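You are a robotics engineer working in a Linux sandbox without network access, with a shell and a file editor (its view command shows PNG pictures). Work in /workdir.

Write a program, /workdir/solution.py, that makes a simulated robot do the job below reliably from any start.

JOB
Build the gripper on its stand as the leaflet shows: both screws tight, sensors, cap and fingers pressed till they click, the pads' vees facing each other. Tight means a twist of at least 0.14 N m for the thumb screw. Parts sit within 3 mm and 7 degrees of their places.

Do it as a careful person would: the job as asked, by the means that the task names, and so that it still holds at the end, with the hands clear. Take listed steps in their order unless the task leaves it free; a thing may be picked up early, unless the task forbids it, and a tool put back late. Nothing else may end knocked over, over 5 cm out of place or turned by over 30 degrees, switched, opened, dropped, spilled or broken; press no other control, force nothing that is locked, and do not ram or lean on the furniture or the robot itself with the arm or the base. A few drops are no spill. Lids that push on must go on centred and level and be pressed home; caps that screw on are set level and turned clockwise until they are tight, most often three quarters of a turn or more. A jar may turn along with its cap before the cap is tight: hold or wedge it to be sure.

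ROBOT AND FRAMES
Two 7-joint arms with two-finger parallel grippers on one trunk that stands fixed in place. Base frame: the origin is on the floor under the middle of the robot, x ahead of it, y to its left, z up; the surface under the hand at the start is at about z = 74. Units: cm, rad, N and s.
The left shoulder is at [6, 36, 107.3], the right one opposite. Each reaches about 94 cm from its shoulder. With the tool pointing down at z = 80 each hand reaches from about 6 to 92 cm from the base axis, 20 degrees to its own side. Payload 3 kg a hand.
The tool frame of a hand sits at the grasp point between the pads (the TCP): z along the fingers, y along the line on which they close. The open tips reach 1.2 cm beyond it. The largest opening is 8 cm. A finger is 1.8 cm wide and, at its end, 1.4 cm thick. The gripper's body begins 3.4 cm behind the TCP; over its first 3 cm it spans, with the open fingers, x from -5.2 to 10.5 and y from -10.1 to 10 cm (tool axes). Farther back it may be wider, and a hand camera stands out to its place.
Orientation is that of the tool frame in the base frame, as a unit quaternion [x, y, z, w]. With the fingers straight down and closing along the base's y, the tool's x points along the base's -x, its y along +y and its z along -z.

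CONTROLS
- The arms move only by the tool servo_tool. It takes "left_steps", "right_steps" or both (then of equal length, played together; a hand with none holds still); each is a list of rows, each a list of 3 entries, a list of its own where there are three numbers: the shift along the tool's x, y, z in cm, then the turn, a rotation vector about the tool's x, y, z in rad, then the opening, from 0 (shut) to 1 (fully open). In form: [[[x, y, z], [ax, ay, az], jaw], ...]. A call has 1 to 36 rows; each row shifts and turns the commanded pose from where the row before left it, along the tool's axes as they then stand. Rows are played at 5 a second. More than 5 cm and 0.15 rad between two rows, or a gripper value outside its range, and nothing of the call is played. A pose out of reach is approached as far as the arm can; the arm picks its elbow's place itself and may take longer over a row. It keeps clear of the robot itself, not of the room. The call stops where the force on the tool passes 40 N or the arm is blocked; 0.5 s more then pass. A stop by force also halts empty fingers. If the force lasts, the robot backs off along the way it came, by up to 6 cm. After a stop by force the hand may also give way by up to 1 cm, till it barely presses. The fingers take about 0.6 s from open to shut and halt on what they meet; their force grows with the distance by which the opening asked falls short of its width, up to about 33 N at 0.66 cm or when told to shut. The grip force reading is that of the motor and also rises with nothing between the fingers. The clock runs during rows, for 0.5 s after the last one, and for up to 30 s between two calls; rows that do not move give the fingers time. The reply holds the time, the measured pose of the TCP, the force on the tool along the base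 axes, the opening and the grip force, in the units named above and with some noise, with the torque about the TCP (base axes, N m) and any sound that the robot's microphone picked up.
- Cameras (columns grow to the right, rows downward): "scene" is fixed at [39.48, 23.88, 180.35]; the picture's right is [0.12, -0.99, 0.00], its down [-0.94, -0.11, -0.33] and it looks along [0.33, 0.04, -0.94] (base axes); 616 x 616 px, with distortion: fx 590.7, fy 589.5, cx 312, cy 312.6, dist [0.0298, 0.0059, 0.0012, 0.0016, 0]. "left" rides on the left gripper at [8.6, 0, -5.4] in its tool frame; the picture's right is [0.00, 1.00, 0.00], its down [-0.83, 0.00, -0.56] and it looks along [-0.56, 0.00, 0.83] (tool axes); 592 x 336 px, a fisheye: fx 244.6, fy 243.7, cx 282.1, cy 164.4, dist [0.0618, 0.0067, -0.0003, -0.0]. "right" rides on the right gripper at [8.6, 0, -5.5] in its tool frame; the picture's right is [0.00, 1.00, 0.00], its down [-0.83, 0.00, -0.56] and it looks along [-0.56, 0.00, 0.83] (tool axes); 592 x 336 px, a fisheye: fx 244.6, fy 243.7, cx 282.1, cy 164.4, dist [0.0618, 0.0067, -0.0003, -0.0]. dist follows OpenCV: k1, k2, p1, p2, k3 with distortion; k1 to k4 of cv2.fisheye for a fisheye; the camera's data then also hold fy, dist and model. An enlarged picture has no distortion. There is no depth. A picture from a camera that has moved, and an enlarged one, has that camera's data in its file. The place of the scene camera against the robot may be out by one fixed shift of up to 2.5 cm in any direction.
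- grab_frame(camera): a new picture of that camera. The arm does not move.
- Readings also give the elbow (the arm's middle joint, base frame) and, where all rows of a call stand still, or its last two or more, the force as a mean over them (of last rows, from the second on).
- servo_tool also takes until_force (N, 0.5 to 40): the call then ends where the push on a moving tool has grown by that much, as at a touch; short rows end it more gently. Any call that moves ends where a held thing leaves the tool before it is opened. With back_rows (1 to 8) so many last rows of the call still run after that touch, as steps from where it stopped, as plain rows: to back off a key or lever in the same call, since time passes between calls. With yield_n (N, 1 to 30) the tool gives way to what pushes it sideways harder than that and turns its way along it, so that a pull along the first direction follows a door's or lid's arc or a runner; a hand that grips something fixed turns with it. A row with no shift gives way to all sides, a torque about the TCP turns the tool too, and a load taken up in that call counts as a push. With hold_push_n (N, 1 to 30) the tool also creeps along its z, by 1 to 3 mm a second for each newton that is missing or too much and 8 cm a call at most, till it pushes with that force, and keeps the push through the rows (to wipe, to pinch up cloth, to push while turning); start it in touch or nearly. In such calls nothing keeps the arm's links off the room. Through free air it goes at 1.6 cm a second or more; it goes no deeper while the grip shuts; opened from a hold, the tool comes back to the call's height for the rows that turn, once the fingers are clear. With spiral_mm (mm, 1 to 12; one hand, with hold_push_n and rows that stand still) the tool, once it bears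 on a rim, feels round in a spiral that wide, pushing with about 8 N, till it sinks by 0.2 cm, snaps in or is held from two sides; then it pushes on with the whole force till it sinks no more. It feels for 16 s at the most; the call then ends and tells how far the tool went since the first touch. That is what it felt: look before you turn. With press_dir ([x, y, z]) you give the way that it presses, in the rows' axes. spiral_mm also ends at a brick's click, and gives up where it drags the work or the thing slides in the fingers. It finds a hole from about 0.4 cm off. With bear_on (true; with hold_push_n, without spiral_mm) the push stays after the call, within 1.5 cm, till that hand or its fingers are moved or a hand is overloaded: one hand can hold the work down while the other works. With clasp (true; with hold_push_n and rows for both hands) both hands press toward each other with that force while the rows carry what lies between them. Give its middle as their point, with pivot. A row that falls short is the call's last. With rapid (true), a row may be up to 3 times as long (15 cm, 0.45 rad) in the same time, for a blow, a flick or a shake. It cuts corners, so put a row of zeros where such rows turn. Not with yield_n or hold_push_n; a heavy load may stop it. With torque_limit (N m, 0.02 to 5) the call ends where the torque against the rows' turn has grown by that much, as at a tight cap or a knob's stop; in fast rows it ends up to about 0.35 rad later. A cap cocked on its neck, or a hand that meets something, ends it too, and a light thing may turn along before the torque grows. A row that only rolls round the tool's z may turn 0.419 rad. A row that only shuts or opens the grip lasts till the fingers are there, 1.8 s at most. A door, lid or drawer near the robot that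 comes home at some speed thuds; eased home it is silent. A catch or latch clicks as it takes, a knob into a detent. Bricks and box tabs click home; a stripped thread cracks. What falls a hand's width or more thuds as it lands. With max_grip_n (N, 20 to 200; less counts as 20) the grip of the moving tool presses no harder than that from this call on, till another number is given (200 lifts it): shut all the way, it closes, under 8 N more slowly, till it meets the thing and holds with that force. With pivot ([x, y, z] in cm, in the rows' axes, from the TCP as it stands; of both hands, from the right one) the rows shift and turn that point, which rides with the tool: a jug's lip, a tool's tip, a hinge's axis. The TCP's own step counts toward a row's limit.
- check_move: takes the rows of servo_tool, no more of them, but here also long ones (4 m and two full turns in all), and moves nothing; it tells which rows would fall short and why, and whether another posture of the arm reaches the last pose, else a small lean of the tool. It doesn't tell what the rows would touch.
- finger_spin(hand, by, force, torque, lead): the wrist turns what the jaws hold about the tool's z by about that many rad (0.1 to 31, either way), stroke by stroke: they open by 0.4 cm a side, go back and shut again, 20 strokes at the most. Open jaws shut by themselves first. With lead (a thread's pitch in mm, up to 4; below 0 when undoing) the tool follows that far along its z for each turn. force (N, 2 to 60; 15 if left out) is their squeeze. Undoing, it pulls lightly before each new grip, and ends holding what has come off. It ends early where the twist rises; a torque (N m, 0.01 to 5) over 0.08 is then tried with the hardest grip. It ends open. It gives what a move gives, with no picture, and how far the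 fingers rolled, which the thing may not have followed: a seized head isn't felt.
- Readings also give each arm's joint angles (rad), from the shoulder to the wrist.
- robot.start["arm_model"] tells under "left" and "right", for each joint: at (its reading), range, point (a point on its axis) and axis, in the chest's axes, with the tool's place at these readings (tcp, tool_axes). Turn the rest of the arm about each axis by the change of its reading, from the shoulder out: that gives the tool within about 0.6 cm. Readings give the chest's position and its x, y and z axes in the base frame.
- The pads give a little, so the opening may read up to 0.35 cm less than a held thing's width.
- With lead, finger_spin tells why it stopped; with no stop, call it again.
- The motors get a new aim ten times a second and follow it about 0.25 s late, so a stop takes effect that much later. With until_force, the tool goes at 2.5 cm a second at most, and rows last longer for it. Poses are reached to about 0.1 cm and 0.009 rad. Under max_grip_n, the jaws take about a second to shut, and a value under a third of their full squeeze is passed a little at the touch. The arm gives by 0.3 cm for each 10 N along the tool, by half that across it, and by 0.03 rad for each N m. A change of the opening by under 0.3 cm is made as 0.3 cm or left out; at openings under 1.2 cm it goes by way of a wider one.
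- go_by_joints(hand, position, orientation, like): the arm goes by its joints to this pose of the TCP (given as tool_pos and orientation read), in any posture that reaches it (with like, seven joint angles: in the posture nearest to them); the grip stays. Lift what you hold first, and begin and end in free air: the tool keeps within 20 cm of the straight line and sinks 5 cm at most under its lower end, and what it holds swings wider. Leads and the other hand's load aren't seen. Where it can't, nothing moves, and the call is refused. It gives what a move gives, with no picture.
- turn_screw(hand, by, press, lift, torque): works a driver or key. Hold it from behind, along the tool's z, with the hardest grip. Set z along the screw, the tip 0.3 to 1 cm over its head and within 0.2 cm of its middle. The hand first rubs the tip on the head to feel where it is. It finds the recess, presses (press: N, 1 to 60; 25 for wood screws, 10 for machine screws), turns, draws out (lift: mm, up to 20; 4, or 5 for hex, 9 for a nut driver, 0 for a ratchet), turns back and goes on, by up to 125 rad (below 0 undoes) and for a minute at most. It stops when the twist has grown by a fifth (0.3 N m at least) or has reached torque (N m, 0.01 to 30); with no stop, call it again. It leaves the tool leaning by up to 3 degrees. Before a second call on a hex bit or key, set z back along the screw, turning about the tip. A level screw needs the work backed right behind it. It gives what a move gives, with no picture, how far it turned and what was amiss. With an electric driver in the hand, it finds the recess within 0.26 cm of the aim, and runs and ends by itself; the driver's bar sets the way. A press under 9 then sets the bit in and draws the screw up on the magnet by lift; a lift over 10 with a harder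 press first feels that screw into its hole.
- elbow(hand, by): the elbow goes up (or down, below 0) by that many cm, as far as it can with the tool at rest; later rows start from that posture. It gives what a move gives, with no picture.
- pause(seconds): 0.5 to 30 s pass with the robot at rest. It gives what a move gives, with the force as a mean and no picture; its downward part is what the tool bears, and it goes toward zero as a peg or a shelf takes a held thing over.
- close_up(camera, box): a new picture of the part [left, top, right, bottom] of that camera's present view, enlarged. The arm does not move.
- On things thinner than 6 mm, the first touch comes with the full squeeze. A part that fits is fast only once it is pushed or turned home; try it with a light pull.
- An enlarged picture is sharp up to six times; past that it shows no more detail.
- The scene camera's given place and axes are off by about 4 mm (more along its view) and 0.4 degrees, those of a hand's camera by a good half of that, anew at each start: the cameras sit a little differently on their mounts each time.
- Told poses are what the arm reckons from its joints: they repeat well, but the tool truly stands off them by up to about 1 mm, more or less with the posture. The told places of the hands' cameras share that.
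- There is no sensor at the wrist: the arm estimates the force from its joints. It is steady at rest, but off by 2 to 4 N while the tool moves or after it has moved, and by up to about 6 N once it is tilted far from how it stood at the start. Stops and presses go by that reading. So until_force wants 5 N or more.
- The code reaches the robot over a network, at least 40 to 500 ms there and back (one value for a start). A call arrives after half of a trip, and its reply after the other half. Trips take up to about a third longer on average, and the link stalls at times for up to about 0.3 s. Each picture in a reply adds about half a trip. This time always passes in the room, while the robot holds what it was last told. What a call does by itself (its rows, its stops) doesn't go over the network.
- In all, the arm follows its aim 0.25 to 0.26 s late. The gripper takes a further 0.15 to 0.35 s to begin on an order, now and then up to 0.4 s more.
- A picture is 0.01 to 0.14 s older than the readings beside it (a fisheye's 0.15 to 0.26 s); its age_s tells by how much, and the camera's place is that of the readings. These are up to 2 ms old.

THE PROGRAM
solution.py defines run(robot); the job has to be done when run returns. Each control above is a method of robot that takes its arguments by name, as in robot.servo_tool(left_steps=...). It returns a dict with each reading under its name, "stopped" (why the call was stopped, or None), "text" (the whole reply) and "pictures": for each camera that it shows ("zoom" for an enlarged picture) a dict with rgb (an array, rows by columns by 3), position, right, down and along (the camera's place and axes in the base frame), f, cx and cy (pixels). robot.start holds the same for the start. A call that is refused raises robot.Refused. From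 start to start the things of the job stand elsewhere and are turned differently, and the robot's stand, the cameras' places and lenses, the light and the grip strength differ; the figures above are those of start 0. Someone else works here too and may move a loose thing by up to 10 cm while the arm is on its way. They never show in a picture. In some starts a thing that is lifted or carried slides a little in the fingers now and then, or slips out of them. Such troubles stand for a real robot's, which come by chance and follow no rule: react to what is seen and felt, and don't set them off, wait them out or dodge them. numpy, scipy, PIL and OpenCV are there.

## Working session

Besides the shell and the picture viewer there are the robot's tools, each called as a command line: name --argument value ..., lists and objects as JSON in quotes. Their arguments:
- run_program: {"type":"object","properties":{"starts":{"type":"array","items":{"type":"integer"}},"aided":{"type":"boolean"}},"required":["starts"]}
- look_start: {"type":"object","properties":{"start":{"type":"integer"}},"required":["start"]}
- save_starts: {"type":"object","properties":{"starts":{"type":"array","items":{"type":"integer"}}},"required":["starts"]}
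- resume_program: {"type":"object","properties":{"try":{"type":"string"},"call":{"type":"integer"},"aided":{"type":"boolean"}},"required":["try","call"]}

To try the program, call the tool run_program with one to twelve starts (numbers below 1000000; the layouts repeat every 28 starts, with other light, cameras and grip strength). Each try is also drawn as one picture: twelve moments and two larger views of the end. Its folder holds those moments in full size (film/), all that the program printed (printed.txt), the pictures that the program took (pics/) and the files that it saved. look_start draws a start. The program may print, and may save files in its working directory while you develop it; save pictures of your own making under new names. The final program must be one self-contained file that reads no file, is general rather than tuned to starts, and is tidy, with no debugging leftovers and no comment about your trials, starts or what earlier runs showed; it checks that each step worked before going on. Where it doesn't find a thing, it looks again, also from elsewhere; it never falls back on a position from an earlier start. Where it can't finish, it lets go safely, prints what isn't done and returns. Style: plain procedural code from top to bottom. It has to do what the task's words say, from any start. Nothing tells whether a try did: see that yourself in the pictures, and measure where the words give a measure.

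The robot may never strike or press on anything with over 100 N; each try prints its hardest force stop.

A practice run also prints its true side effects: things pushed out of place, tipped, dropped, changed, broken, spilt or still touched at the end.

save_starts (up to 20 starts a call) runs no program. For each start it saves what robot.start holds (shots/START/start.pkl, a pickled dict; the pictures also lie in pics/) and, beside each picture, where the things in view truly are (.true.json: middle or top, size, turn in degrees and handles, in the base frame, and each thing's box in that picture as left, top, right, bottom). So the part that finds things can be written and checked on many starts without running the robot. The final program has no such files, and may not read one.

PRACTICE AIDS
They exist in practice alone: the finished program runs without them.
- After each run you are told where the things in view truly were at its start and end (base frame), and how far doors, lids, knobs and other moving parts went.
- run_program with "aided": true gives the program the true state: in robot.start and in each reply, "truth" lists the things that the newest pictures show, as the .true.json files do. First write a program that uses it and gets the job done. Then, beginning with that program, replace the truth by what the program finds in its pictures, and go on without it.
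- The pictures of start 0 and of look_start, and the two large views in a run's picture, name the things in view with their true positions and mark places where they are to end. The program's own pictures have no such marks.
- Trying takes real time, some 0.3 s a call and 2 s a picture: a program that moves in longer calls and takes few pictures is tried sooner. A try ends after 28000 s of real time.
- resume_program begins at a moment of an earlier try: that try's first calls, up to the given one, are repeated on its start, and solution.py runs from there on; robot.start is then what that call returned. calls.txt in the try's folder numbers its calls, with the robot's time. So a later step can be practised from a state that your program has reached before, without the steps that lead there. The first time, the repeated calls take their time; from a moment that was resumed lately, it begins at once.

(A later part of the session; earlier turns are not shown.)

```bash
cd /workdir && cat src/10_geom.py src/20_parts.py src/30_motion.py | head -680
```

```text
"""Builds the gripper on its stand, in the order of the leaflet.

The hand cameras find each part by laying a model of its edges on their pictures. A planner picks a hand and a hold
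that suit both the place where the part lies and its seat, and has the part moved first if there are none. Over the
seat, the part in the fingers and the gripper are measured in one picture; the part is then felt in, pressed or screwed
home, and looked at again. After any setback the robot looks round and takes the step up anew.
"""
import re
from functools import lru_cache

import cv2
import numpy as np
from scipy import ndimage
from scipy.spatial import cKDTree
from scipy.spatial.transform import Rotation

# ------------------------------------------------------------------ frames
# Poses are 4x4 matrices, lengths are in cm.

X, Y, Z = np.eye(3)
inv = np.linalg.inv


def frame(pos=(0, 0, 0), rot=None):
    pose = np.eye(4)
    pose[:3, 3] = pos
    if rot is not None:
        pose[:3, :3] = rot
    return pose


def shift(x=0.0, y=0.0, z=0.0):
    return frame((x, y, z))


def turn(axis, degrees):
    return frame(rot=Rotation.from_rotvec(np.radians(degrees) * np.asarray(axis, float)).as_matrix())


def twist(values):
    """Pose from a shift and a rotation vector."""
    return frame(values[:3], cv2.Rodrigues(np.array(values[3:6], float))[0])


def rotvec(pose):
    return Rotation.from_matrix(pose[:3, :3]).as_rotvec()


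def apply(pose, points):
    return np.asarray(points, float) @ pose[:3, :3].T + pose[:3, 3]


def unit(v):
    return v / np.maximum(np.linalg.norm(v, axis=-1, keepdims=True), 1e-9)


def angle_between(a, b):
    return np.degrees(np.arccos(np.clip(unit(a) @ unit(b), -1, 1)))


def heading(v):
    return np.degrees(np.arctan2(v[1], v[0]))


def wrap(degrees):
    return (degrees + 180) % 360 - 180


def ramp(values, low, high):
    return np.clip((values - low) / (high - low), 0, 1)


def about(point, motion):
    """The same motion, centred on a point."""
    return frame(point) @ motion @ frame(-np.asarray(point))


def raised(pose, height):
    return shift(z=height) @ pose


def lean(pose):
    """Degrees by which the fingers of a hand point away from straight down."""
    return angle_between(pose[:3, 2], -Z)


# ------------------------------------------------------------------ shapes
# A shape is a set of convex solids, with points sampled along its edges and over its faces.


def rect(dx, dy, z, x=0.0, y=0.0):
    return np.array([[x + sx * dx / 2, y + sy * dy / 2, z] for sx, sy in ((-1, -1), (1, -1), (1, 1), (-1, 1))])


def circle(radius, z, x=0.0, y=0.0):
    a = np.linspace(0, 2 * np.pi, 36, endpoint=False)
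    return np.c_[x + radius * np.cos(a), y + radius * np.sin(a), np.full(36, z)]


def box(colour, dx, dy, z0, z1, x=0.0, y=0.0):
    return colour, [rect(dx, dy, z0, x, y), rect(dx, dy, z1, x, y)]


def rod(colour, radius, z0, z1, below=0.0, above=0.0, x=0.0, y=0.0):
    """Cylinder with optional chamfers."""
    profile = [(radius - below, z0)] * bool(below) + [(radius, z0 + below), (radius, z1 - above)]
    profile += [(radius - above, z1)] * bool(above)
    return colour, [circle(r, z, x, y) for r, z in profile]


def edge_samples(a, b, left, right, step):
    """Rows of point, tangent, the normals of the two faces that meet there and the length (in steps) it stands for."""
    n = int(np.ceil(np.linalg.norm(b - a) / step))
    s = (np.arange(n)[:, None] + 0.5) / n
    return np.c_[a + s * (b - a), np.tile(np.r_[unit(b - a), left, right, np.linalg.norm(b - a) / n / step], (n, 1))]


def inside(planes, points, margin=0.0):
    return (points @ planes[:, :3].T - planes[:, 3] < margin).all(1)


def skin_samples(rings, step):
    """Points all over the faces of a convex solid."""
    rings = rings[:, ::3] if rings.shape[1] > 12 else rings
    count = int(np.linalg.norm(rings - np.roll(rings, 1, 1), axis=2).max() / step) + 1
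    rings = np.concatenate([rings + (np.roll(rings, -1, 1) - rings) * k / count for k in range(count)], 1)
    rings = [rings[0].mean(0, keepdims=True), *rings, rings[-1].mean(0, keepdims=True)]
    points = np.vstack([np.linspace(a, b, int(np.linalg.norm(b - a, axis=1).max() / step) + 2).reshape(-1, 3)
                        for a, b in zip(rings, rings[1:])])
    points = points[np.argsort(-np.linalg.norm(points - points.mean(0), axis=1))]
    return points[np.unique(np.round(points / step), axis=0, return_index=True)[1]]


def make_shape(lofts, rims=(), step=0.137):
    """lofts: (colour, rings from the bottom up); rims: (outline, normal) of holes and marks on a face."""
    solids, edges = [], []
    for colour, rings in lofts:
        rings = np.array(rings, float)
        levels, n = rings.shape[:2]
        sides = unit(np.cross(np.roll(rings, -1, 1)[:-1] - rings[:-1], rings[1:] - rings[:-1]))
        normals = np.concatenate([np.tile(-Z, (1, n, 1)), sides, np.tile(Z, (1, n, 1))])
        planes = np.c_[sides.reshape(-1, 3), (sides * rings[:-1]).sum(2).ravel()]
        planes = np.vstack([planes, np.r_[-Z, -rings[0, 0, 2]], np.r_[Z, rings[-1, 0, 2]]])
        solids.append({"colour": colour, "planes": planes, "corners": rings.reshape(-1, 3),
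                       "skin": skin_samples(rings, 2.5 * step)})
        for k in range(levels):
            for i in range(n):
                edges.append(edge_samples(rings[k, i], rings[k, (i + 1) % n], normals[k, i], normals[k + 1, i], step))
                if k + 1 < levels:
                    edges.append(edge_samples(rings[k, i], rings[k + 1, i], sides[k, i - 1], sides[k, i], step))
    edges = np.vstack(edges)
    seam = np.zeros(len(edges), bool)
    for solid in solids:
        p, a, b = edges[:, :3], 0.02 * edges[:, 6:9], 0.02 * edges[:, 9:12]
        across = inside(solid["planes"], p + a - b, -0.005) | inside(solid["planes"], p - a + b, -0.005)
        seam |= across & ~inside(solid["planes"], p + a + b)
    edges = edges[~seam]
    sharp = (edges[:, 6:9] * edges[:, 9:12]).sum(1) < 0.9
    marks = [edge_samples(a, b, normal, normal, step) for rim, normal in rims for a, b in zip(rim, np.roll(rim, -1, 0))]
    drawn = np.arange(len(edges) + sum(map(len, marks))) >= len(edges)
    edges = np.vstack([edges] + marks)
    corners = np.vstack([solid["corners"] for solid in solids])
    middle = (corners.min(0) + corners.max(0)) / 2
    return {"solids": solids, "edges": edges, "sharp": np.r_[sharp, drawn[drawn]], "drawn": drawn,
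            "corners": corners, "skin": np.vstack([solid["skin"] for solid in solids]), "middle": middle,
            "size": np.ptp(corners, axis=0), "radius": np.linalg.norm(corners - middle, axis=1).max()}


def line_shape(lines, normal, count):
    """A shape of bare lines that are seen from the side of the normal."""
    edges = np.vstack([edge_samples(a, b, normal, normal, np.linalg.norm(b - a) / (count - 0.1)) for a, b in lines])
    return {"solids": [], "edges": edges, "sharp": np.ones(len(edges), bool), "drawn": np.zeros(len(edges), bool),
            "middle": np.zeros(3), "radius": 0}


def ray_entry(planes, eye, points, shrink=0.0):
    """Share of the way from eye to each point at which a convex solid is entered (inf if it is missed)."""
    slope = (points - eye) @ planes[:, :3].T
    room = planes[:, 3] - shrink - planes[:, :3] @ eye
    with np.errstate(divide="ignore", invalid="ignore"):
        t = room / slope
    enter = np.where(slope < 0, t, -np.inf).max(1)
    emerge = np.where(slope >= 0, t, np.inf).min(1)
    return np.where((enter < emerge) & (emerge > 0), enter, np.inf)


def hidden(shape, pose, eye, points):
    """Which points (base frame) the shape hides from the eye."""
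    result = np.zeros(len(points), bool)
    middle, rays = apply(pose, shape["middle"]) - eye, unit(points - eye)
    close = np.linalg.norm(np.cross(rays, middle), axis=1) < shape["radius"]
    if close.any():
        back = inv(pose)
        for solid in shape["solids"]:
            result[close] |= ray_entry(solid["planes"], apply(back, eye), apply(back, points[close]), 0.02) < 1
    return result


def visible_edges(shape, pose, eye, others=()):
    """Indices of the edge samples seen from eye, and which of them lie on an outline."""
    edges = shape["edges"]
    view = unit(apply(inv(pose), eye) - edges[:, :3])
    a, b = (view * edges[:, 6:9]).sum(1), (view * edges[:, 9:12]).sum(1)
    outline = (a > 0) != (b > 0)
    index = np.nonzero(outline | (shape["sharp"] & (np.minimum(a, b) > 0.12)))[0]
    for other, place in [(shape, pose), *others]:
        index = index[~hidden(other, place, eye, apply(pose, edges[index, :3]))]
    return index, outline[index]


# ------------------------------------------------------------------ pictures
# A view holds a picture without distortion: pose (of the camera), f, centre and rgb.


def project(view, points):
    local = apply(inv(view["pose"]), points)
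    return view["f"] * local[..., :2] / np.maximum(local[..., 2:], 1e-3) + view["centre"]


def sample(image, pixels):
    pixels = np.asarray(pixels, np.float32)
    return cv2.remap(image, pixels[..., 0], pixels[..., 1], cv2.INTER_LINEAR, borderMode=cv2.BORDER_REPLICATE)


def in_picture(view, pixels, border=3):
    height, width = view["rgb"].shape[:2]
    return ((pixels > border) & (pixels < [width - 1 - border, height - 1 - border])).all(-1)


def make_view(shot):
    axes = np.c_[shot["right"], shot["down"], shot["along"]]
    rgb = np.asarray(shot["rgb"], np.float32)
    return {"pose": frame(shot["position"], Rotation.from_matrix(axes).as_matrix()), "f": shot["f"],
            "centre": np.array([shot["cx"], shot["cy"]]) - 0.5, "rgb": rgb,
            "tone": cv2.GaussianBlur(np.sqrt(rgb + 4) * 16, (0, 0), 0.9)}


def match_edges(view, shape, pose, reach, others=()):
    """For each visible edge sample, the best edge of the picture within reach (pixels) across it."""
    index, outline = visible_edges(shape, pose, view["pose"][:3, 3], others)
    pixels, along = edge_pixels(view, shape["edges"][index], pose)
    keep = in_picture(view, pixels, reach / 2 + 3)
    index, outline, pixels, along = index[keep], outline[keep], pixels[keep], along[keep]
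    across = np.c_[-along[:, 1], along[:, 0]]
    match = {"index": index, "across": across, "found": pixels, "weights": np.zeros(len(index))}
    if not len(index):
        return match
    steps = np.arange(-np.ceil(reach) - 2, np.ceil(reach) + 3)
    line = pixels[:, None] + steps[None, :, None] * across[:, None]
    strips = [sample(view["tone"], line + s * along[:, None]) for s in (-2.0, 0.0, 2.0)]
    profile = sum(strips) / 3
    slope = np.linalg.norm(profile[:, 2:] - profile[:, :-2], axis=2) / 2
    lengthwise = np.linalg.norm(strips[2] - strips[0], axis=2)[:, 2:-2] / 4
    before, peak, after, steps = slope[:, :-2], slope[:, 1:-1], slope[:, 2:], steps[2:-2]
    clear = np.maximum(peak - 1.5 * lengthwise, 0) * ((peak >= before) & (peak > after))
    best = np.argmax(np.sqrt(np.minimum(clear, 20)) * np.exp(-0.7 * (steps / reach) ** 2), 1)
    before, peak, after, clear = (a[np.arange(len(best)), best] for a in (before, peak, after, clear))
    offset = steps[best] + np.clip(0.5 * (after - before) / np.maximum(2 * peak - before - after, 1e-6), -0.5, 0.5)
    weights = ramp(clear, 0.8, 5.8) * np.where(outline, 1.0, 0.6) * shape["edges"][index, 12]
    match.update(found=pixels + offset[:, None] * across, weights=weights)
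    return match


def edge_errors(view, shape, pose, match):
    pixels = project(view, apply(pose, shape["edges"][match["index"], :3]))
    return ((pixels - match["found"]) * match["across"]).sum(1)


def robust_solve(errors, weights, values, prior, scale, rounds=5):
    """Gauss-Newton steps on errors(values) in pixels, with outliers faded and a prior spread round zero."""
    base = errors(values)
    slopes = np.stack([(errors(values + 1e-5 * e) - base) / 1e-5 for e in np.eye(len(values))], 1)
    step = np.zeros(len(values))
    for k in range(rounds):
        w = weights / (1 + ((base + slopes @ step) / (scale * (1 + 2 * 0.4 ** k))) ** 2) ** 2 / (4 + scale ** 2)
        step = -np.linalg.solve(slopes.T @ (slopes * w[:, None]) + np.diag(prior ** -2.0),
                                slopes.T @ (w * base) + values / prior ** 2)
    return values + step


def edge_support(view, shape, pose, others=(), blur=1.0):
    """Share of the shape's edges that the picture bears out (its holes count extra), and how many are in view."""
    index, outline = visible_edges(shape, pose, view["pose"][:3, 3], others)
    pixels, along = edge_pixels(view, shape["edges"][index], pose)
    weights = np.where(outline, 1.0, 0.5) * shape["edges"][index, 12] * in_picture(view, pixels)
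    if not weights.any():
        return 0.0, 0.0
    agree = agreement(sample(edge_flow(view, blur), pixels[None]), along)[0]
    return np.clip(agree, -0.3, 1) * (1 + 0.5 * shape["drawn"][index]) @ weights / weights.sum(), weights.sum()


def edge_pixels(view, edges, pose):
    pixels = project(view, apply(pose, edges[:, :3]))
    return pixels, unit(project(view, apply(pose, edges[:, :3] + 0.01 * edges[:, 3:6])) - pixels)


def agreement(flow, along):
    return flow[..., 0] * (along[:, 1] ** 2 - along[:, 0] ** 2) - flow[..., 1] * 2 * along[:, 0] * along[:, 1]


def fit_pose(views, shape, pose, spread, reaches, others=(), axes=None):
    """Lay a shape's edges on the pictures; spread tells how far it may shift (cm) and turn (rad) along the axes."""
    pivot = frame(apply(pose, shape["middle"]), axes)
    local, values = inv(pivot) @ pose, np.zeros(6)
    for reach in reaches:
        matches = [match_edges(view, shape, pivot @ twist(values) @ local, reach, view["hand"] + list(others))
                   for view in views]

        def errors(v):
            moved = pivot @ twist(v) @ local
            return np.concatenate([edge_errors(view, shape, moved, m) for view, m in zip(views, matches)])

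        weights = np.concatenate([m["weights"] for m in matches])
        values = robust_solve(errors, weights, values, np.array(spread, float), reach / 3)
    return pivot @ twist(values) @ local


def slide_search(view, flow, shape, pose, offsets, samples=130):
    """How well the edges of a flow picture follow the shape's, for each of the shifts (base frame)."""
    index, outline = visible_edges(shape, pose, view["pose"][:3, 3])
    stride = len(index) // samples + 1
    edges = shape["edges"][index[::stride]]
    weights = np.where(outline[::stride], 1.0, 0.5) * edges[:, 12]
    if not len(edges):
        return np.zeros(len(offsets))
    back = inv(view["pose"])
    local = apply(back @ pose, edges[:, :3]).astype(np.float32) + (offsets @ back[:3, :3].T).astype(np.float32)[:, None]
    depth = np.maximum(local[..., 2], 1e-3) / np.float32(view["f"])
    columns, rows = (local[..., k] / depth + np.float32(view["centre"][k]) for k in (0, 1))
    found = cv2.remap(flow, columns, rows, cv2.INTER_LINEAR)
    return agreement(found, edge_pixels(view, edges, pose)[1].astype(np.float32)) @ weights / weights.sum()
< truncated lines 332-377 >
...: make_shape([box("blue", 1.98, 1.98, 0, 1.82), ("blue", [rect(1.89, 1.89, 1.82), rect(1.58, 1.58, 4.6)]),
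                          box("blue", 0.87, 0.87, 4.6, 5.9)], [(rect(1.1, 1.1, 0), -Z)]),
    "pad": make_shape([("coral", [[[-0.8, 0, z], [0.64, 0, z], [1.24, 1.1, z], [-0.8, 1.1, z]] for z in (0, 1.78)]),
                       ("coral", [[[-0.8, -1.1, z], [1.24, -1.1, z], [0.64, 0, z], [-0.8, 0, z]] for z in (0, 1.78)])],
                      [(rect(0.98, 0.98, 0), -Z)]),
}

# How often a shape repeats itself in a turn about its z, and the ways in which it can lie (the usual one first).
REPEATS = {"stand": 2, "rack": 2, "rest": 2, "leaflet": 1, "housing": 2, "piston": 24, "bush": 24, "wedge": 2, "jaw": 1,
           "cover": 2, "screw": 24, "cap": 24, "sensor": 24, "finger": 4, "pad": 1}
LIES = {"housing": [(X, 0), (X, 90), (X, 180), (Y, 90)], "piston": [(X, 0), (Y, 100.5)], "bush": [(X, 0), (Y, 90)],
        "wedge": [(X, 0), (X, 90), (X, 180), (Y, 115)],
        "jaw": [(X, 0), (X, 90), (X, -90), (Y, -90), (Y, 65), (Y, 123), (Y, -126)],
        "screw": [(Y, 80), (Y, 180)], "cap": [(X, 0), (Y, 90), (Y, 180)], "sensor": [(Y, 90), (Y, 180)],
        "finger": [(Y, 93), (X, 0)], "pad": [(X, 0), (X, 90), (X, -90), (Y, 90), (Y, -90), (X, 180)]}
# The big parts may also come to lie on smaller ones.
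PROPS = {"housing": [(X, 16), (X, 32), (Y, 12), (Y, 24)], "cover": [(X, 20), (Y, 12), (Y, 24)]}
# Parts that look much the same when turned over about this axis.
TWINS = {"jaw": Z, "pad": X}
JAW_PLACE = 2.82
# The steps of the leaflet: the kind of part, what it goes into, and its seat in the frame of that.
STEPS = {"housing": ("housing", "stand", shift(z=3)), "piston": ("piston", "housing", shift(z=1.0)),
         "bush": ("bush", "piston", shift(z=1.4)), "wedge": ("wedge", "piston", shift(z=2.4)),
         "first jaw": ("jaw", "housing", shift(-JAW_PLACE, 0, 3.4)),
         "second jaw": ("jaw", "housing", shift(JAW_PLACE, 0, 3.4) @ turn(Z, 180)),
         "cover": ("cover", "housing", shift(z=4.8)),
         "first screw": ("screw", "cover", shift(-4.2, -2.05, -0.7)),
         "second screw": ("screw", "cover", shift(4.2, 2.05, -0.7)), "cap": ("cap", "cover", shift(z=0.1)),
         "first sensor": ("sensor", "cover", shift(-4.2, 2.05, -1.52)),
         "second sensor": ("sensor", "cover", shift(4.2, -2.05, -1.52)),
         "first finger": ("finger", "first jaw", shift(z=2.05)),
         "second finger": ("finger", "second jaw", shift(z=2.05)),
         "first pad": ("pad", "first finger", shift(z=4.6)), "second pad": ("pad", "second finger", shift(z=4.6))}
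# How far above its place a part may stand before it is pressed or screwed home.
RISES = {"screw": (0.7, 0.35, 0), "cap": (0.2, 0), "sensor": (0.2, 0), "finger": (0.1,)}


@lru_cache(None)
def spins(kind):
    return [turn(Z, 360 * k / REPEATS[kind]) for k in range(REPEATS[kind])]


def lowest(kind, pose):
    return apply(pose, SHAPES[kind]["corners"])[:, 2].min()


def lying(kind, way):
    """Pose of a part at rest on the plane z = 0, with its middle over the origin."""
    pose = turn(*way)
    middle = apply(pose, SHAPES[kind]["middle"])
    return shift(-middle[0], -middle[1], -lowest(kind, pose)) @ pose


def all_ways(kind):
    return LIES.get(kind, [(X, 0)]) + PROPS.get(kind, [])


def middle_of(thing):
    return apply(thing["pose"], thing["shape"]["middle"])


# ------------------------------------------------------------------ the arms

HANDS = ("left", "right")
SIDE = {"left": 1, "right": -1}
DOWN = frame(rot=np.diag([-1.0, 1.0, -1.0]))
UPPER_ARM, FOREARM, WRIST_OFFSET, HAND_LENGTH = 32.66, 39.28, 8.8, 21.04
PLAIN_POSTURE = [-0.2, -0.3, -0.1, 2.6, 0.0, 0.9, -0.3]
TIP = 1.2  # the fingertips lie this far beyond the TCP
TABLE = 74.0
world = {"things": [], "built": {}, "fast": set(), "step": None, "busy": "left", "bad holds": [], "bad spots": [],
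         "pushed": [], "mirages": [], "surveys": 0}
arms = {hand: {"held": None, "tangled": False} for hand in HANDS}


class Setback(Exception):
    """A step did not work out."""


def call(name, **arguments):
    """Use a control and keep the readings that it gives. A click tells that the part being mounted is home."""
    try:
        reply = getattr(world["robot"], name)(**arguments)
    except world["robot"].Refused as refusal:
        raise Setback("%s was refused (%s)" % (name, refusal))
    keep_readings(reply)
    if re.search("^heard.*(snap|click)", reply["text"], re.MULTILINE):
        world["fast"].add(world["step"])
    return reply


def keep_readings(reply):
    for hand, arm in arms.items():
        if hand + "_tool_pos" in reply:
            arm["pose"] = frame(reply[hand + "_tool_pos"], Rotation.from_quat(reply[hand + "_orientation"]).as_matrix())
            arm["force"] = np.array(reply[hand + "_ft_force"])
            arm["width"] = reply[hand + "_gripper_width"]
            arm["joints"] = np.array(reply[hand + "_joint angles"])


def tool_pose(pos, yaw, pitch=0.0):
    """Fingers down; at yaw 0 the camera is on the robot's side, and a positive pitch raises it."""
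    return frame(pos) @ turn(Z, yaw) @ DOWN @ turn(Y, pitch)


def posture(hand, pose):
    """Wrist, last joint's angle (degrees) and a measure of ease (below 0: not to be used) with the elbow up."""
    shoulder, axis = arms[hand]["shoulder"], pose[:3, 2]
    flange = pose[:3, 3] - HAND_LENGTH * axis
    outward = forearm = unit((flange - shoulder) * [1, 1, 0])
    for _ in range(3):
        out = unit(forearm - forearm @ axis * axis)
        wrist = flange - WRIST_OFFSET * out
        span = np.linalg.norm(wrist - shoulder)
        ahead = (wrist - shoulder) / span
        dip = np.arccos(min((FOREARM ** 2 + span ** 2 - UPPER_ARM ** 2) / (2 * FOREARM * span), 1)) + 0.21
        forearm = np.cos(dip) * ahead + np.sin(dip) * unit(ahead * ahead[2] - Z)
    last = wrap(SIDE[hand] * np.degrees(np.arctan2(-out @ pose[:3, 1], -out @ pose[:3, 0])) + 45) - 45
    ease = min((UPPER_ARM + FOREARM - 0.25 - span) / 2, (span - 25) / 5, (last + 200) / 12, (110 - last) / 12,
               (angle_between(forearm, axis) - 16) / 14, (78 - angle_between(out, outward)) / 12)
    return wrist, last, ease


@lru_cache(None)
def hand_shape(width, whole=True):
    """The hand in its tool frame, with room to spare round all but the fingers; or only what its camera sees."""
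    lofts = []
    for s in (-1, 1):
        lofts.append(box("black", 1.76, 1.43, -0.55, TIP, y=s * (width / 2 + 0.715)))
        lofts.append(("grey", [rect(2.1, 1.2, -2.1, y=s * (width / 2 + 2.0)),
                               rect(1.8, 0.8, -0.55, y=s * (width / 2 + 1.2))]))
        lofts.append(box("grey", 2.1, 2.3, -3.4, -2.1, y=s * (width / 2 + 1.55)))
    if whole:
        lofts += [("grey", [rect(5.4, 21.2, -6), rect(4.2, 21.0, -3.1)]), box("grey", 6.4, 21.2, -11, -6),
                  box("black", 3.5, 4.0, -11, -5.1, x=-3.85), box("black", 5.2, 4.2, -9, -3.9, x=9.1),
                  box("black", 8.0, 4.2, -11, -6.5, x=6), box("grey", 11, 11, -27, -10.4)]
    else:
        lofts.append(box("grey", 3.2, 21, -8, -3.4))
    shape = make_shape(lofts, step=5)
    shape["planes"] = np.array([solid["planes"] for solid in shape["solids"]])
    return shape


def obstacles(without=()):
    """Points all over the things on the table."""
    return np.vstack([np.zeros((0, 3))] + [apply(thing["pose"], thing["shape"]["skin"]) for thing in world["things"]
                                           if not any(thing is other for other in without)])


def clearance(hand, pose, width, points, load=None, floor=None):
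    """Least gap (up to 3 cm) from the hand, and from a load (shape, pose in the tool frame), to points and table."""
    shape, wrist = hand_shape(round(width, 1)), posture(hand, pose)[0]
    gaps = [3.0, apply(pose, shape["corners"])[:, 2].min() - (floor or TABLE), wrist[2] - 8 - TABLE,
            np.sqrt(((points - wrist) ** 2).sum(1).min(initial=np.inf)) - 8]
    local = apply(inv(pose), points)
    local = local[(np.abs(local - shape["middle"]) < shape["size"] / 2 + 3).all(1)]
    if len(local):
        planes = shape["planes"].reshape(-1, 4)
        gaps.append((planes[:, :3] @ local.T - planes[:, 3:]).reshape(-1, 6, len(local)).max(1).min())
    if load:
        part, place = load[0], pose @ load[1]
        gaps.append((np.abs(apply(inv(place), points) - part["middle"]) - part["size"] / 2).max(1).min(initial=np.inf))
        gaps.append(apply(place, part["corners"])[:, 2].min() - TABLE)
    return min(gaps)


def rows_through(start, poses, opening, step=4.0, swing=0.14):
    rows = []
    for goal in poses:
        change = rotvec(inv(start) @ goal)
        way = goal[:3, 3] - start[:3, 3]
        n = int(max(1, np.ceil(np.linalg.norm(way) / step), np.ceil(np.linalg.norm(change) / swing)))
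        for k in range(n):
            axes = start[:3, :3] @ Rotation.from_rotvec(change * k / n).as_matrix()
            rows.append([(axes.T @ way / n).tolist(), (change / n).tolist(), float(np.clip(opening / 8, 0, 1))])
        start = goal
    return rows


def move(hand, poses, opening=None, step=4.0, rest=0, **options):
    """Move through the poses; returns the last reply."""
    arm = arms[hand]
    if opening is not None:
        arm["opening"] = opening
    rows = rows_through(arm["aim"], poses + poses[-1:] * rest, arm["opening"], step)
    for k in range(0, len(rows), 36):
        reply = call("servo_tool", **{hand + "_steps": rows[k:k + 36]}, **options)
        if reply["stopped"]:
            break
    off = inv(poses[-1]) @ arm["pose"]
    arrived = np.linalg.norm(off[:3, 3]) < 0.6 and np.linalg.norm(rotvec(off)) < 0.05
    arm["aim"] = poses[-1] if arrived and not reply["stopped"] and "hold_push_n" not in options else arm["pose"]
    if arm["held"] and (arm["width"] < arm["held_width"] / 2 or "left the tool" in (reply["stopped"] or "")):
        thing, arm["held"] = arm["held"], None
        forget(thing)
        raise Setback("the %s slipped out of the fingers" % thing["kind"])
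    return reply


def grip(hand, opening, rest=0, **options):
    return move(hand, [arms[hand]["aim"]], opening, rest=rest, **options)


def coordinates(hand, pose, last):
    """Position, tilt vector and yaw of a pose, the yaw unwound to suit the last joint's angle."""
    tilt = unit(np.cross(-Z, pose[:3, 2])) * np.radians(lean(pose))
    yaw = heading(-Rotation.from_rotvec(-tilt).apply(pose[:3, 0]))
    expected = SIDE[hand] * last + heading(pose[:3, 3] - arms[hand]["shoulder"])
    return np.r_[pose[:3, 3], tilt[:2], expected + wrap(yaw - expected)]


def path_through(stations):
    poses = []
    for a, b in zip(stations, stations[1:]):
        swing = np.linalg.norm(b[3:5] - a[3:5]) + np.radians(abs(b[5] - a[5]))
        count = int(np.ceil(max(np.linalg.norm(b[:3] - a[:3]) / 3.5, swing / 0.13) - 1e-3))
        for c in np.linspace(a, b, count + 1)[1:]:
            poses.append(twist(np.r_[c[:5], 0]) @ tool_pose((0, 0, 0), c[5]))
    return poses


def routes(shoulder, start, end, edge):
    """Up, across and down: the lowest ways first, then upright and nearer to the robot, then detours at random.
    The higher they go, the further they keep behind the x of the edge."""
    chance = np.random.default_rng(0)
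    for k, (back, height) in enumerate([(0, 0), (0, 8), (0, 12), (0, 16), (8, 12), (8, 20), (0, 22), (18, 20)] * 25):
        tops = [np.r_[c[:2], max(c[2], TABLE + height), c[3:]] for c in (start, end)]
        turns = [np.r_[c[:3] - back * unit((c[:3] - shoulder) * [1, 1, 0]), 0, 0, c[5]] for c in tops] * bool(back)
        if k > 7:
            turns = [c + chance.normal([0, 0, 3, 0, 0, 0], [5, 5, 3, 0.25, 0.25, 20]) for c in turns or tops]
        between = [np.r_[max(c[0], edge + min(c[2] - TABLE + 4, 15)), c[1:]] for c in [tops[0], *turns, tops[1]]]
        yield [start, *between, end]


def find_path(hand, goal, width):
    """A free way to the goal, tight only near its ends. A part is kept away from the table's edge if that can be."""
    arm = arms[hand]
    held = arm["held"]
    points, load = obstacles([held]), held and (held["shape"], arm["in_hand"])
    start = coordinates(hand, arm["aim"], np.degrees(arm["joints"][6]))
    end = coordinates(hand, goal, posture(hand, goal)[1])
    ends = [(pose[:3, 3], clearance(hand, pose, width, points, load) - 0.1) for pose in (arm["aim"], goal)]
    least_ease = min(0, posture(hand, arm["aim"])[2], posture(hand, goal)[2])

    def need(pose):
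        return min(1.2, *[gap + 0.5 * max(np.linalg.norm(pose[:3, 3] - place) - 5, 0) for place, gap in ends])

    for slack, edge in ([(0.1, world["front"]), (0.1, world["front"] - 6)] if held else []) + [(0.1, 0), (0.6, 0)]:
        for stations in routes(arm["shoulder"], start, end, edge):
            poses = path_through(stations)
            if all(posture(hand, pose)[2] > least_ease - slack for pose in poses) and all(
                    clearance(hand, pose, width, points, load) > need(pose) for pose in poses):
                return poses + [goal]
    raise Setback("no free way for the %s hand" % hand)


def travel(hand, goal, opening=None):
    """Go to a pose through free air."""
    arm = arms[hand]
    if np.abs(goal - arm["aim"]).max() < 1e-6 and opening in (None, arm["opening"]):
        return
    width = arm["width"] if opening is None else max(opening, arm["width"])
    reply = move(hand, find_path(hand, goal, width), opening, 2.0 if arm["held"] else 4.0, rest=1)
    if not reply["stopped"] and arm["aim"] is not goal and np.linalg.norm(arm["pose"][:3, 3] - goal[:3, 3]) < 3:
        reply = move(hand, [goal], rest=2)
    if arm["aim"] is not goal:
        arm["tangled"] = not reply["stopped"]
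        raise Setback("the %s hand %s" % (hand, "met something" if reply["stopped"] else "fell short"))


def tangled(hand):
    return arms[hand]["tangled"] or np.abs(arms[hand]["joints"][[0, 2]]).max() > 1.6


def park(hand):
    """Bring the hand to its side, and a tangled arm into a plain posture by its joints."""
    arm = arms[hand]
    place = tool_pose(arm["shoulder"] * [1, 1, 0] + [38, SIDE[hand] * 14, TABLE + 28], 0)
    if np.linalg.norm(arm["pose"][:3, 3] - place[:3, 3]) > 2:
        try:
            travel(hand, place)
        except Setback:
            move(hand, [raised(arm["aim"], max(TABLE + 26 - arm["aim"][2, 3], 1))], step=1, until_force=10)
            if arm["pose"][2, 3] < TABLE + 20:
                raise
            arm["tangled"] = True
    if tangled(hand):
        dbg("untangle", hand, np.degrees(arm["joints"]).round())  #dbg
        call("go_by_joints", hand=hand, position=place[:3, 3].tolist(), like=PLAIN_POSTURE,
             orientation=Rotation.from_matrix(place[:3, :3]).as_quat().tolist())
        arm.update(aim=arm["pose"], tangled=False)


def take_turn(hand):
    """Get the other hand out of the way."""
    park(HANDS[1 - HANDS.index(hand)])
    if tangled(hand):
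        park(hand)
    world["busy"] = hand
```

```bash
cd /workdir && cat src/60_plan.py
```

```text
# ------------------------------------------------------------------ planning a grasp

# Where a part is held to be mounted: x and z of the point, closing line, width there, how far the tips pass the point.
HOLDS = {"housing": [(0, 3.9, "y", 5.6, 0.9)], "piston": [(0, 3.1, "y", 1.0, 0.5)], "bush": [(0, 0.7, "y", 2.36, 0.35)],
         "wedge": [(0, 1.0, "y", 2.4, 0.35)], "jaw": [(0, 2.8, line, 1.0, 0.6) for line in "yx"],
         "cover": [(x, 0.3, "y", 5.6, 0.2) for x in (0, -2, 2, -4, 4)], "screw": [(0, 3.35, "y", 1.82, 0.6)],
         "cap": [(0, 1.1, "y", 1.6, 0.45)], "sensor": [(0, 3.1, "y", 1.28, 0.55)], "finger": [(0, 3.8, "y", 1.67, 0.7)],
         "pad": [(0.2, 1.0, "y", 2.2, 0.7), (0.22, 1.0, "x", 2.04, 0.7)]}
# Further holds, good for moving it about on the table.
SPARE_HOLDS = {"housing": [(0, 2.4, "z", 4.8, -1.2), (0, 2.4, "y", 5.6, -0.6)]
               + [(x, 3.9, "y", 5.6, 0.9) for x in (-4, -2.5, 2.5, 4)],
               "piston": [(0, 1.79, "z", 3.58, 0.4)], "bush": [(0, 0.5, "z", 1.0, 0.4)],
               "jaw": [(0, 0.8, "y", 2.46, 0.5)], "screw": [(0, 1.95, "z", 3.9, 0.5), (0, 2.0, "y", 1.32, 0.5)],
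               "cap": [(0, 0.8, "z", 1.6, 0.4)], "sensor": [(0, 1.9, "z", 3.8, 0.5), (0, 1.0, "y", 0.8, 0.5)],
               "finger": [(0, 2.95, "z", 5.9, 0.6), (0, 0.9, "y", 1.98, 0.6)], "pad": [(0.1, 0.89, "z", 1.78, 0.5)]}
CLOSING = {"x": turn(Z, 90) @ DOWN, "y": DOWN, "z": turn(X, 90) @ DOWN}
# How far above its seat a part first meets anything, and how far above it the hand lets go.
ENTRY = {"housing": 0.9, "piston": 3.8, "bush": 2.4, "wedge": 1.4, "jaw": 1.4, "cover": 1.9, "screw": 1.2, "cap": 0.4,
         "sensor": 2.0, "finger": 1.25, "pad": 1.3}
LET_GO = {"bush": 0.75, "wedge": 0.85, "screw": 0.6, "sensor": 0.4, "finger": 0.2}
# By how many degrees a part may lean when it is set down; the cap, set on its plug, has only a small foot.
TIPPING = {"screw": 50, "sensor": 45, "wedge": 40, "jaw": 40, "bush": 40, ("cap", 0): 10}
PITCHES = (0, -7, 7, -14, 14, -20, 21, 27, 33, 39, 45)
HOVER = 4.5
FAR_OFF = 100  # the cost of a move after which a part still needs two more


def pitch_of(pose):
    return np.degrees(np.arctan2(pose[2, 0], -pose[2, 2]))


def fit_depth(hold, pose, floor):
    """Set the hold as deep as wanted, or as the surface under the part allows. Tells whether that is deep enough,
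    and whether the part then keeps clear of the hand's body."""
    pinch, wanted = hold["pinch"] @ turn(X, hold["roll"]), hold["wanted"]
    span = hold["width"] / 2 + 1.8
    tips = apply(pose @ pinch, grid([-0.8, 0.8], [-span, span], [0]))[:, 2].min()
    hold["depth"] = min(wanted, (tips - floor - 0.08) / -(pose @ pinch)[2, 2])
    hold["grasp"] = pinch @ shift(z=hold["depth"] - TIP)
    skin = apply(inv(hold["grasp"]), SHAPES[hold["name"][0]]["skin"])
    between = skin[(np.abs(skin[:, 0]) < 0.9) & (np.abs(skin[:, 2] - TIP + 0.9) < 0.9), 1]
    hold["width"] = max([hold["width"], *2 * np.abs(between)])
    hold["cost"] += 2 * (wanted - hold["depth"]) + 1.5 * world["bad holds"].count(hold["name"][:4])
    behind = skin[skin[:, 2] < -3]
    fouls = len(behind) and any(inside(solid["planes"], behind).any() for solid in hand_shape(1.0)["solids"][6:])
    return hold["depth"] > (0.1 if wanted > 0.5 else min(-0.15, wanted - 0.3)) and not fouls


def possible_holds(kind, pose, places, rolls=(0,), slope=0.26):
    """Holds from above on a part at this pose, closing along lines up to that slope: (pose spun to suit, hold)."""
    for place in places:
        aside, height, line, width, wanted = place
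        # The tips stay above the rack that the cap stands in, and above the step under a jaw's peg.
        in_rack, by_peg = kind == "cap" and pose[2, 3] > TABLE + 2, kind == "jaw" and height * pose[2, 2] > 2.7
        floor = lowest(kind, pose) + 0.4 * in_rack + 2.05 * by_peg
        for spin in spins(kind)[:1 if line == "z" else None]:
            for flip in (0, 180) if line == "z" or REPEATS[kind] == 1 else (0,):
                spun, base = pose @ spin, shift(aside, 0, height) @ CLOSING[line] @ turn(Z, flip)
                if abs((spun @ base)[2, 1]) > (0.13 if REPEATS[kind] > 4 and line != "z" else slope):
                    continue
                plumb = -pitch_of(spun @ base)
                for pitch, roll in grid(PITCHES, rolls):
                    angle = round(wrap(pitch + plumb * (abs(plumb) > 15)))
                    hold = {"pinch": base @ turn(Y, angle), "roll": roll, "width": width, "least": width - 0.4,
                            "wanted": wanted, "angle": angle, "name": (kind, aside, height, line, flip, angle),
                            "cost": abs(pitch) / 30 + abs(roll) / 5 + abs(aside) / 5 + 0.7 * (place not in HOLDS[kind])}
                    if fit_depth(hold, spun, floor):
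                        yield spun, hold


def rough_holds(kind, pose, reach):
    """Pinches from any side on what lies within reach of the part's top; it may turn as the fingers shut on it.
    They are best near its middle and near a line that it is held along. An end that tapers would squeeze out."""
    places, skin = HOLDS[kind] + SPARE_HOLDS.get(kind, []), apply(pose, SHAPES[kind]["skin"])
    lines = np.array([(pose @ spin @ CLOSING[place[2]])[:3, 1] for place in places for spin in spins(kind)])
    skin = skin[skin[:, 2] > skin[:, 2].max() - reach]
    for yaw, end, aside in grid(range(0, 360, 12), (0, -1, 1), (0, -0.4, 0.4)):
        level = tool_pose((0, 0, 0), yaw)
        local = apply(inv(level), skin)
        x = local[:, 0].min() + (1 + end) / 2 * np.ptp(local[:, 0]) + aside
        piece, beyond = (local[np.abs(local[:, 0] - x) < half] for half in (0.9, 1.5))
        width = np.ptp(piece[:, 1]) if len(piece) else np.inf
        if width > 7 or np.ptp(beyond[:, 1]) - width > (0.25 if end else 0.7):
            continue
        point = apply(level, np.r_[x, (piece.min(0) + piece.max(0))[1:] / 2])
        askew = np.arccos(min(np.abs(lines @ level[:3, 1]).max(), 1))
        for pitch in PITCHES + (52, 60):
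            pinch = inv(pose) @ tool_pose(point, yaw, pitch)
            hold = {"pinch": pinch, "roll": 0, "width": width, "least": 0.5, "wanted": min(0.6, reach / 2),
                    "name": (kind, reach, end, np.argmax(np.abs(pinch[:3, 1]))),
                    "cost": 2 + 1 / reach + abs(pitch) / 30 + abs(end + aside) + 2 * askew + width / 5}
            if fit_depth(hold, pose, lowest(kind, pose)):
                yield pose, hold


def trouble(hand, poses, width, points, least=0.05):
    """How awkward it is to pass through the poses (inf: not possible)."""
    ease = min(posture(hand, pose)[2] for pose in poses)
    if ease < 0 or apply(poses[0], hand_shape(round(width, 1))["corners"][48:])[:, 2].min() < TABLE:
        return np.inf
    gap = 3
    for pose in poses:
        gap = min(gap, clearance(hand, pose, width, points, floor=TABLE - 1))
        if gap < least:
            return np.inf
    return 0.5 * max(1 - ease, 0) + 1.5 * max(0.7 - gap, 0)


def near(points, pose, radius=34):
    return points[np.linalg.norm(points - pose[:3, 3], axis=1) < radius]


def approach(hand, tool, width, points):
    """Cost of taking or leaving a part on the table with the tool there, and the opening to do it with."""
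    poses = [tool, tool @ shift(z=-1.5), tool @ shift(z=-HOVER), raised(tool, 3)]
    for room, extra in ((1.5, 0), (0.7, 0.6)):
        cost = trouble(hand, poses, width + room, points)
        if cost < np.inf and clearance(hand, tool, width, points, floor=TABLE - 1) > -0.1:
            return cost + extra, width + room
    return np.inf, width


def best_placing(hand, kind, hold, seat, points):
    """Cost of putting a held part in its seat, and the seat spun to suit."""
    options, steepest = [(np.inf, None)], 85 if kind in ("screw", "sensor", "finger") else 47
    for spun in [seat @ spin for spin in spins(kind)] if -25 < hold["angle"] < steepest else []:
        tool = raised(spun, LET_GO.get(kind, 0)) @ hold["grasp"]
        poses = [tool, raised(tool, 1), raised(tool, ENTRY[kind] + 2)]
        options.append((abs(hold["angle"]) / 15 + trouble(hand, poses, hold["width"] + 0.8, points), spun))
    return min(options, key=lambda option: option[0])


def plan_mounting(kind, pose, seat, points, placings):
    """The best way for one hand to take a part and put it in its seat, or None; placings keeps what is worked out."""
    best, at_part, at_seat = None, near(points, pose), near(points, seat)
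    for spun, hold in sorted(possible_holds(kind, pose, HOLDS[kind]), key=lambda pair: pair[1]["cost"]):
        for hand in HANDS:
            cost = hold["cost"] + 0.2 * (hand != world["busy"])
            if posture(hand, spun @ hold["grasp"])[2] < 0:
                continue
            key = (hand, hold["name"], round(hold["depth"], 1))
            if key not in placings:
                placings[key] = best_placing(hand, kind, hold, seat, at_seat)
            cost += placings[key][0]
            if cost < (best["cost"] - 0.05 if best else np.inf):
                more, opening = approach(hand, spun @ hold["grasp"], hold["width"], at_part)
                if cost + more < (best["cost"] if best else np.inf):
                    best = {"cost": cost + more, "hand": hand, "hold": hold, "pose": spun, "opening": opening,
                            "goal": placings[key][1]}
    return best


def picks_with(holds, points):
    """The holds that a hand can get to, the best first."""
    picks = []
    for spun, hold in holds:
        for hand in HANDS:
            cost, opening = approach(hand, spun @ hold["grasp"], hold["width"], points)
            picks.append({"cost": cost + hold["cost"], "hand": hand, "hold": hold, "pose": spun, "opening": opening})
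    return sorted([pick for pick in picks if pick["cost"] < np.inf], key=lambda pick: pick["cost"])


def possible_picks(kind, pose, points):
    """Ways to take a part from where it lies, the best first; a sideways lean or a rough pinch only if it must be."""
    points, places, picks = near(points, pose), HOLDS[kind] + SPARE_HOLDS.get(kind, []), []
    square = [possible_holds(kind, pose, places, rolls, slope)
              for rolls, slope in (((0,), 0.26), ((-6, 6), 0.26), ((0, -12, 12), 0.6))]
    for holds in square + [rough_holds(kind, pose, reach) for reach in (20, 1.2, 0.8, 0.5)]:
        picks = sorted(picks + picks_with(holds, points), key=lambda pick: pick["cost"])
        if picks and picks[0]["cost"] < 5:
            break
    return picks


def leaving_poses(kind, hold, way, height):
    """How a held part can be set down to lie this way, on something so high above the table: (cost, its pose over
    the origin, its pose in the tool frame). It may be left leaning a little, to tip over by itself."""
    grasp, options = hold["pinch"] @ shift(z=hold["depth"] - TIP), []
    for tool in [lying(kind, way) @ spin @ grasp for spin in spins(kind)]:
        if abs(tool[2, 1]) >= 0.2:
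            continue
        for excess in np.sign(pitch_of(tool)) * np.arange(0, TIPPING.get((kind, way[1]), TIPPING.get(kind, 25)) + 1, 5):
            pose = tool @ turn(Y, -excess) @ inv(grasp)
            pose = raised(pose, -lowest(kind, pose))
            corners = apply(pose @ grasp, hand_shape(1.0)["corners"])[:, 2]
            if corners[48:].min() + height > 0.2 and lean(pose @ grasp) < 68:
                tips = apply(pose @ grasp, grid([-0.9, 0.9], [0], [TIP]))[:, 2].min()
                options.append((abs(excess) / 8 + lean(tool) / 30, raised(pose, max(0.08 - tips, 0)), grasp))
                break
    return sorted(options, key=lambda option: option[0])[:1]


def crowding(thing, points, spots):
    """How badly each spot (x, y) suits a thing, being near others, near the edge or far out; and the room it leaves."""
    room = cKDTree(points[:, :2]).query(spots)[0] - thing["shape"]["radius"]
    tall = points[points[:, 2] > TABLE + 4, :2]
    cost = 0.8 * np.maximum(4.5 - room, 0) + 0.2 * np.maximum(14 - cKDTree(tall).query(spots)[0], 0)
    cost += 0.25 * np.maximum(world["front"] + 15 - spots[:, 0], 0) + 0.4 * np.maximum(spots[:, 0] - 80, 0)
    return cost + sum(3 * (np.linalg.norm(spots - bad, axis=1) < 8) for bad in world["bad spots"]), room


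def free_spots(thing, points, anchor):
    """Places on the table with room for a thing, the roomy ones near the anchor first."""
    spots = grid(np.arange(world["front"] + 5, 80, 2.5), np.arange(-35, 50, 2.5))
    spots = spots[spots[:, 1] > things_of("stand")[0]["pose"][1, 3] - 50]
    cost, room = crowding(thing, points, spots)
    cost += np.linalg.norm(spots - anchor[:2], axis=1) / 15
    return [(cost[k], np.r_[spots[k], TABLE]) for k in np.argsort(cost) if room[k] > 1]


def plan_setting_down(thing, picks, way, points, anchor, suits=lambda pose: 0):
    """The best of the picks with a place to set the part down; suits(pose) is the cost of going on from there."""
    kind, best, tried = thing["kind"], None, 0
    height, spots = 0, free_spots(thing, points, anchor)
    if (kind, way[1]) == ("cap", 0) and things_of("rack"):
        # Only on top of the rack can the hand lean far enough to stand the cap up.
        height = SHAPES["rack"]["size"][2]
        spots = [(0, apply(things_of("rack")[0]["pose"], [x, 0, height])) for x in (-2.5, 2.5, -7.5, 7.5)]
    options = [(pick["cost"] + cost, pick, pose, grasp) for pick in picks
               for cost, pose, grasp in leaving_poses(kind, pick["hold"], way, height)]
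    options = [sorted([o for o in options if o[1]["hand"] == hand], key=lambda o: o[0])[:4] for hand in HANDS]
    for spot_cost, spot in spots if any(options) else []:
        tried += bool(best)
        if tried > 2:
            break
        around = near(points, frame(spot))
        for place in [frame(spot) @ turn(Z, yaw) for yaw in range(0, 360, 30)]:
            later = None
            for cost, pick, pose, grasp in options[0] + options[1]:
                if best and cost + spot_cost >= best["cost"] or later == np.inf:
                    continue
                cost += spot_cost + approach(pick["hand"], place @ pose @ grasp, pick["hold"]["width"], around)[0]
                if cost < np.inf and later is None:
                    later = suits(place @ lying(kind, way))
                if cost + (later or 0) < (best["cost"] if best else np.inf):
                    best = dict(pick, cost=cost + later, goal=place @ pose, rest=place @ lying(kind, way))
    return best


def plan_moving(thing, points, seat=None):
    """How to get a part to where it can be mounted from, or else a step nearer to that; None if it can't be taken.
    Without a seat, any free place will do."""
    kind, placings, picks = thing["kind"], {}, possible_picks(thing["kind"], thing["pose"], obstacles([thing]))
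    usual = LIES.get(kind, [(X, 0)])[0]
    ways = sorted(LIES.get(kind, [usual]), key=lambda way: abs(abs(way[1]) - usual[1]))

    def mounting(pose):
        plan = plan_mounting(kind, pose, seat, points, placings)
        return plan["cost"] if plan else np.inf

    def righting(pose):
        holds = possible_holds(kind, pose, HOLDS[kind] + SPARE_HOLDS.get(kind, []))
        holds = [(spun, hold) for spun, hold in holds if leaving_poses(kind, hold, usual, 3)]
        plan = plan_setting_down(thing, picks_with(holds, near(points, pose)), usual, points, pose[:3, 3])
        return plan["cost"] if plan else FAR_OFF

    if seat is None:
        plans = (plan_setting_down(thing, picks, way, points, middle_of(thing)) for way in ways)
        return next(filter(None, plans), None)
    between = (arms["left"]["shoulder"] + arms["right"]["shoulder"]) / 2 + 56 * X
    best = plan_setting_down(thing, picks, usual, points, middle_of(thing), mounting)
    for way in ways:
        if not best or best["cost"] > FAR_OFF:
            plan = plan_setting_down(thing, picks, way, points, between, righting)
            best = plan if not best or plan and plan["cost"] < FAR_OFF else best
    return best


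def pushing_poses(thing, way, length, points):
    """Hands, with the pose from which their closed fingertips can push a thing that far along a way; the best first."""
    skin, options = apply(thing["pose"], thing["shape"]["skin"]), []
    for yaw, pitch in grid(range(0, 360, 45), PITCHES[::2]):
        pose = tool_pose(middle_of(thing), heading(way) + yaw, pitch)
        pose = raised(pose, TABLE + 0.15 - apply(pose, grid([-0.8, 0.8], [0], [TIP]))[:, 2].min())
        for _ in range(40):
            if clearance("left", pose, 0, skin, floor=TABLE - 3) < 0.3:
                pose = frame(-0.3 * way) @ pose
        stroke = [frame(step * way) @ pose for step in np.linspace(0, length + 0.5, 2 + length // 3)]
        for hand in HANDS:
            cost = trouble(hand, stroke + [raised(stroke[0], 3), raised(stroke[-1], 3)], 0, points)
            if cost < np.inf:
                options.append((cost + abs(pitch) / 20 + (yaw % 90 > 0), hand, pose))
    return sorted(options, key=lambda option: option[0])


def plan_pushing(thing, points):
    """Hand, first pose and stroke of a push that gets a thing out of a tight or far place; None if there is none."""
    skin, middle, tree = apply(thing["pose"], thing["shape"]["skin"]), middle_of(thing), cKDTree(points)
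    gap, strokes = min(tree.query(skin)[0].min() - 0.1, 0.8), [(X, 0)]
    for way in [turn(Z, bearing)[:3, 0] for bearing in range(0, 360, 15)]:
        free = next((step for step in range(1, 16) if tree.query(skin + step * way)[0].min() < gap), 16)
        strokes += [(way, length) for length in (2, 5, 9, 14) if length < free]
    costs = crowding(thing, points, np.array([(middle + length * way)[:2] for way, length in strokes]))[0]
    for k in np.argsort(costs + [length / 12 for _, length in strokes]):
        way, length = strokes[k]
        options = costs[k] < costs[0] - 0.3 and pushing_poses(thing, way, length, near(points, frame(middle), 45))
        if options:
            _, hand, pose = options[0]
            return hand, pose, (length + 0.5) * way
```

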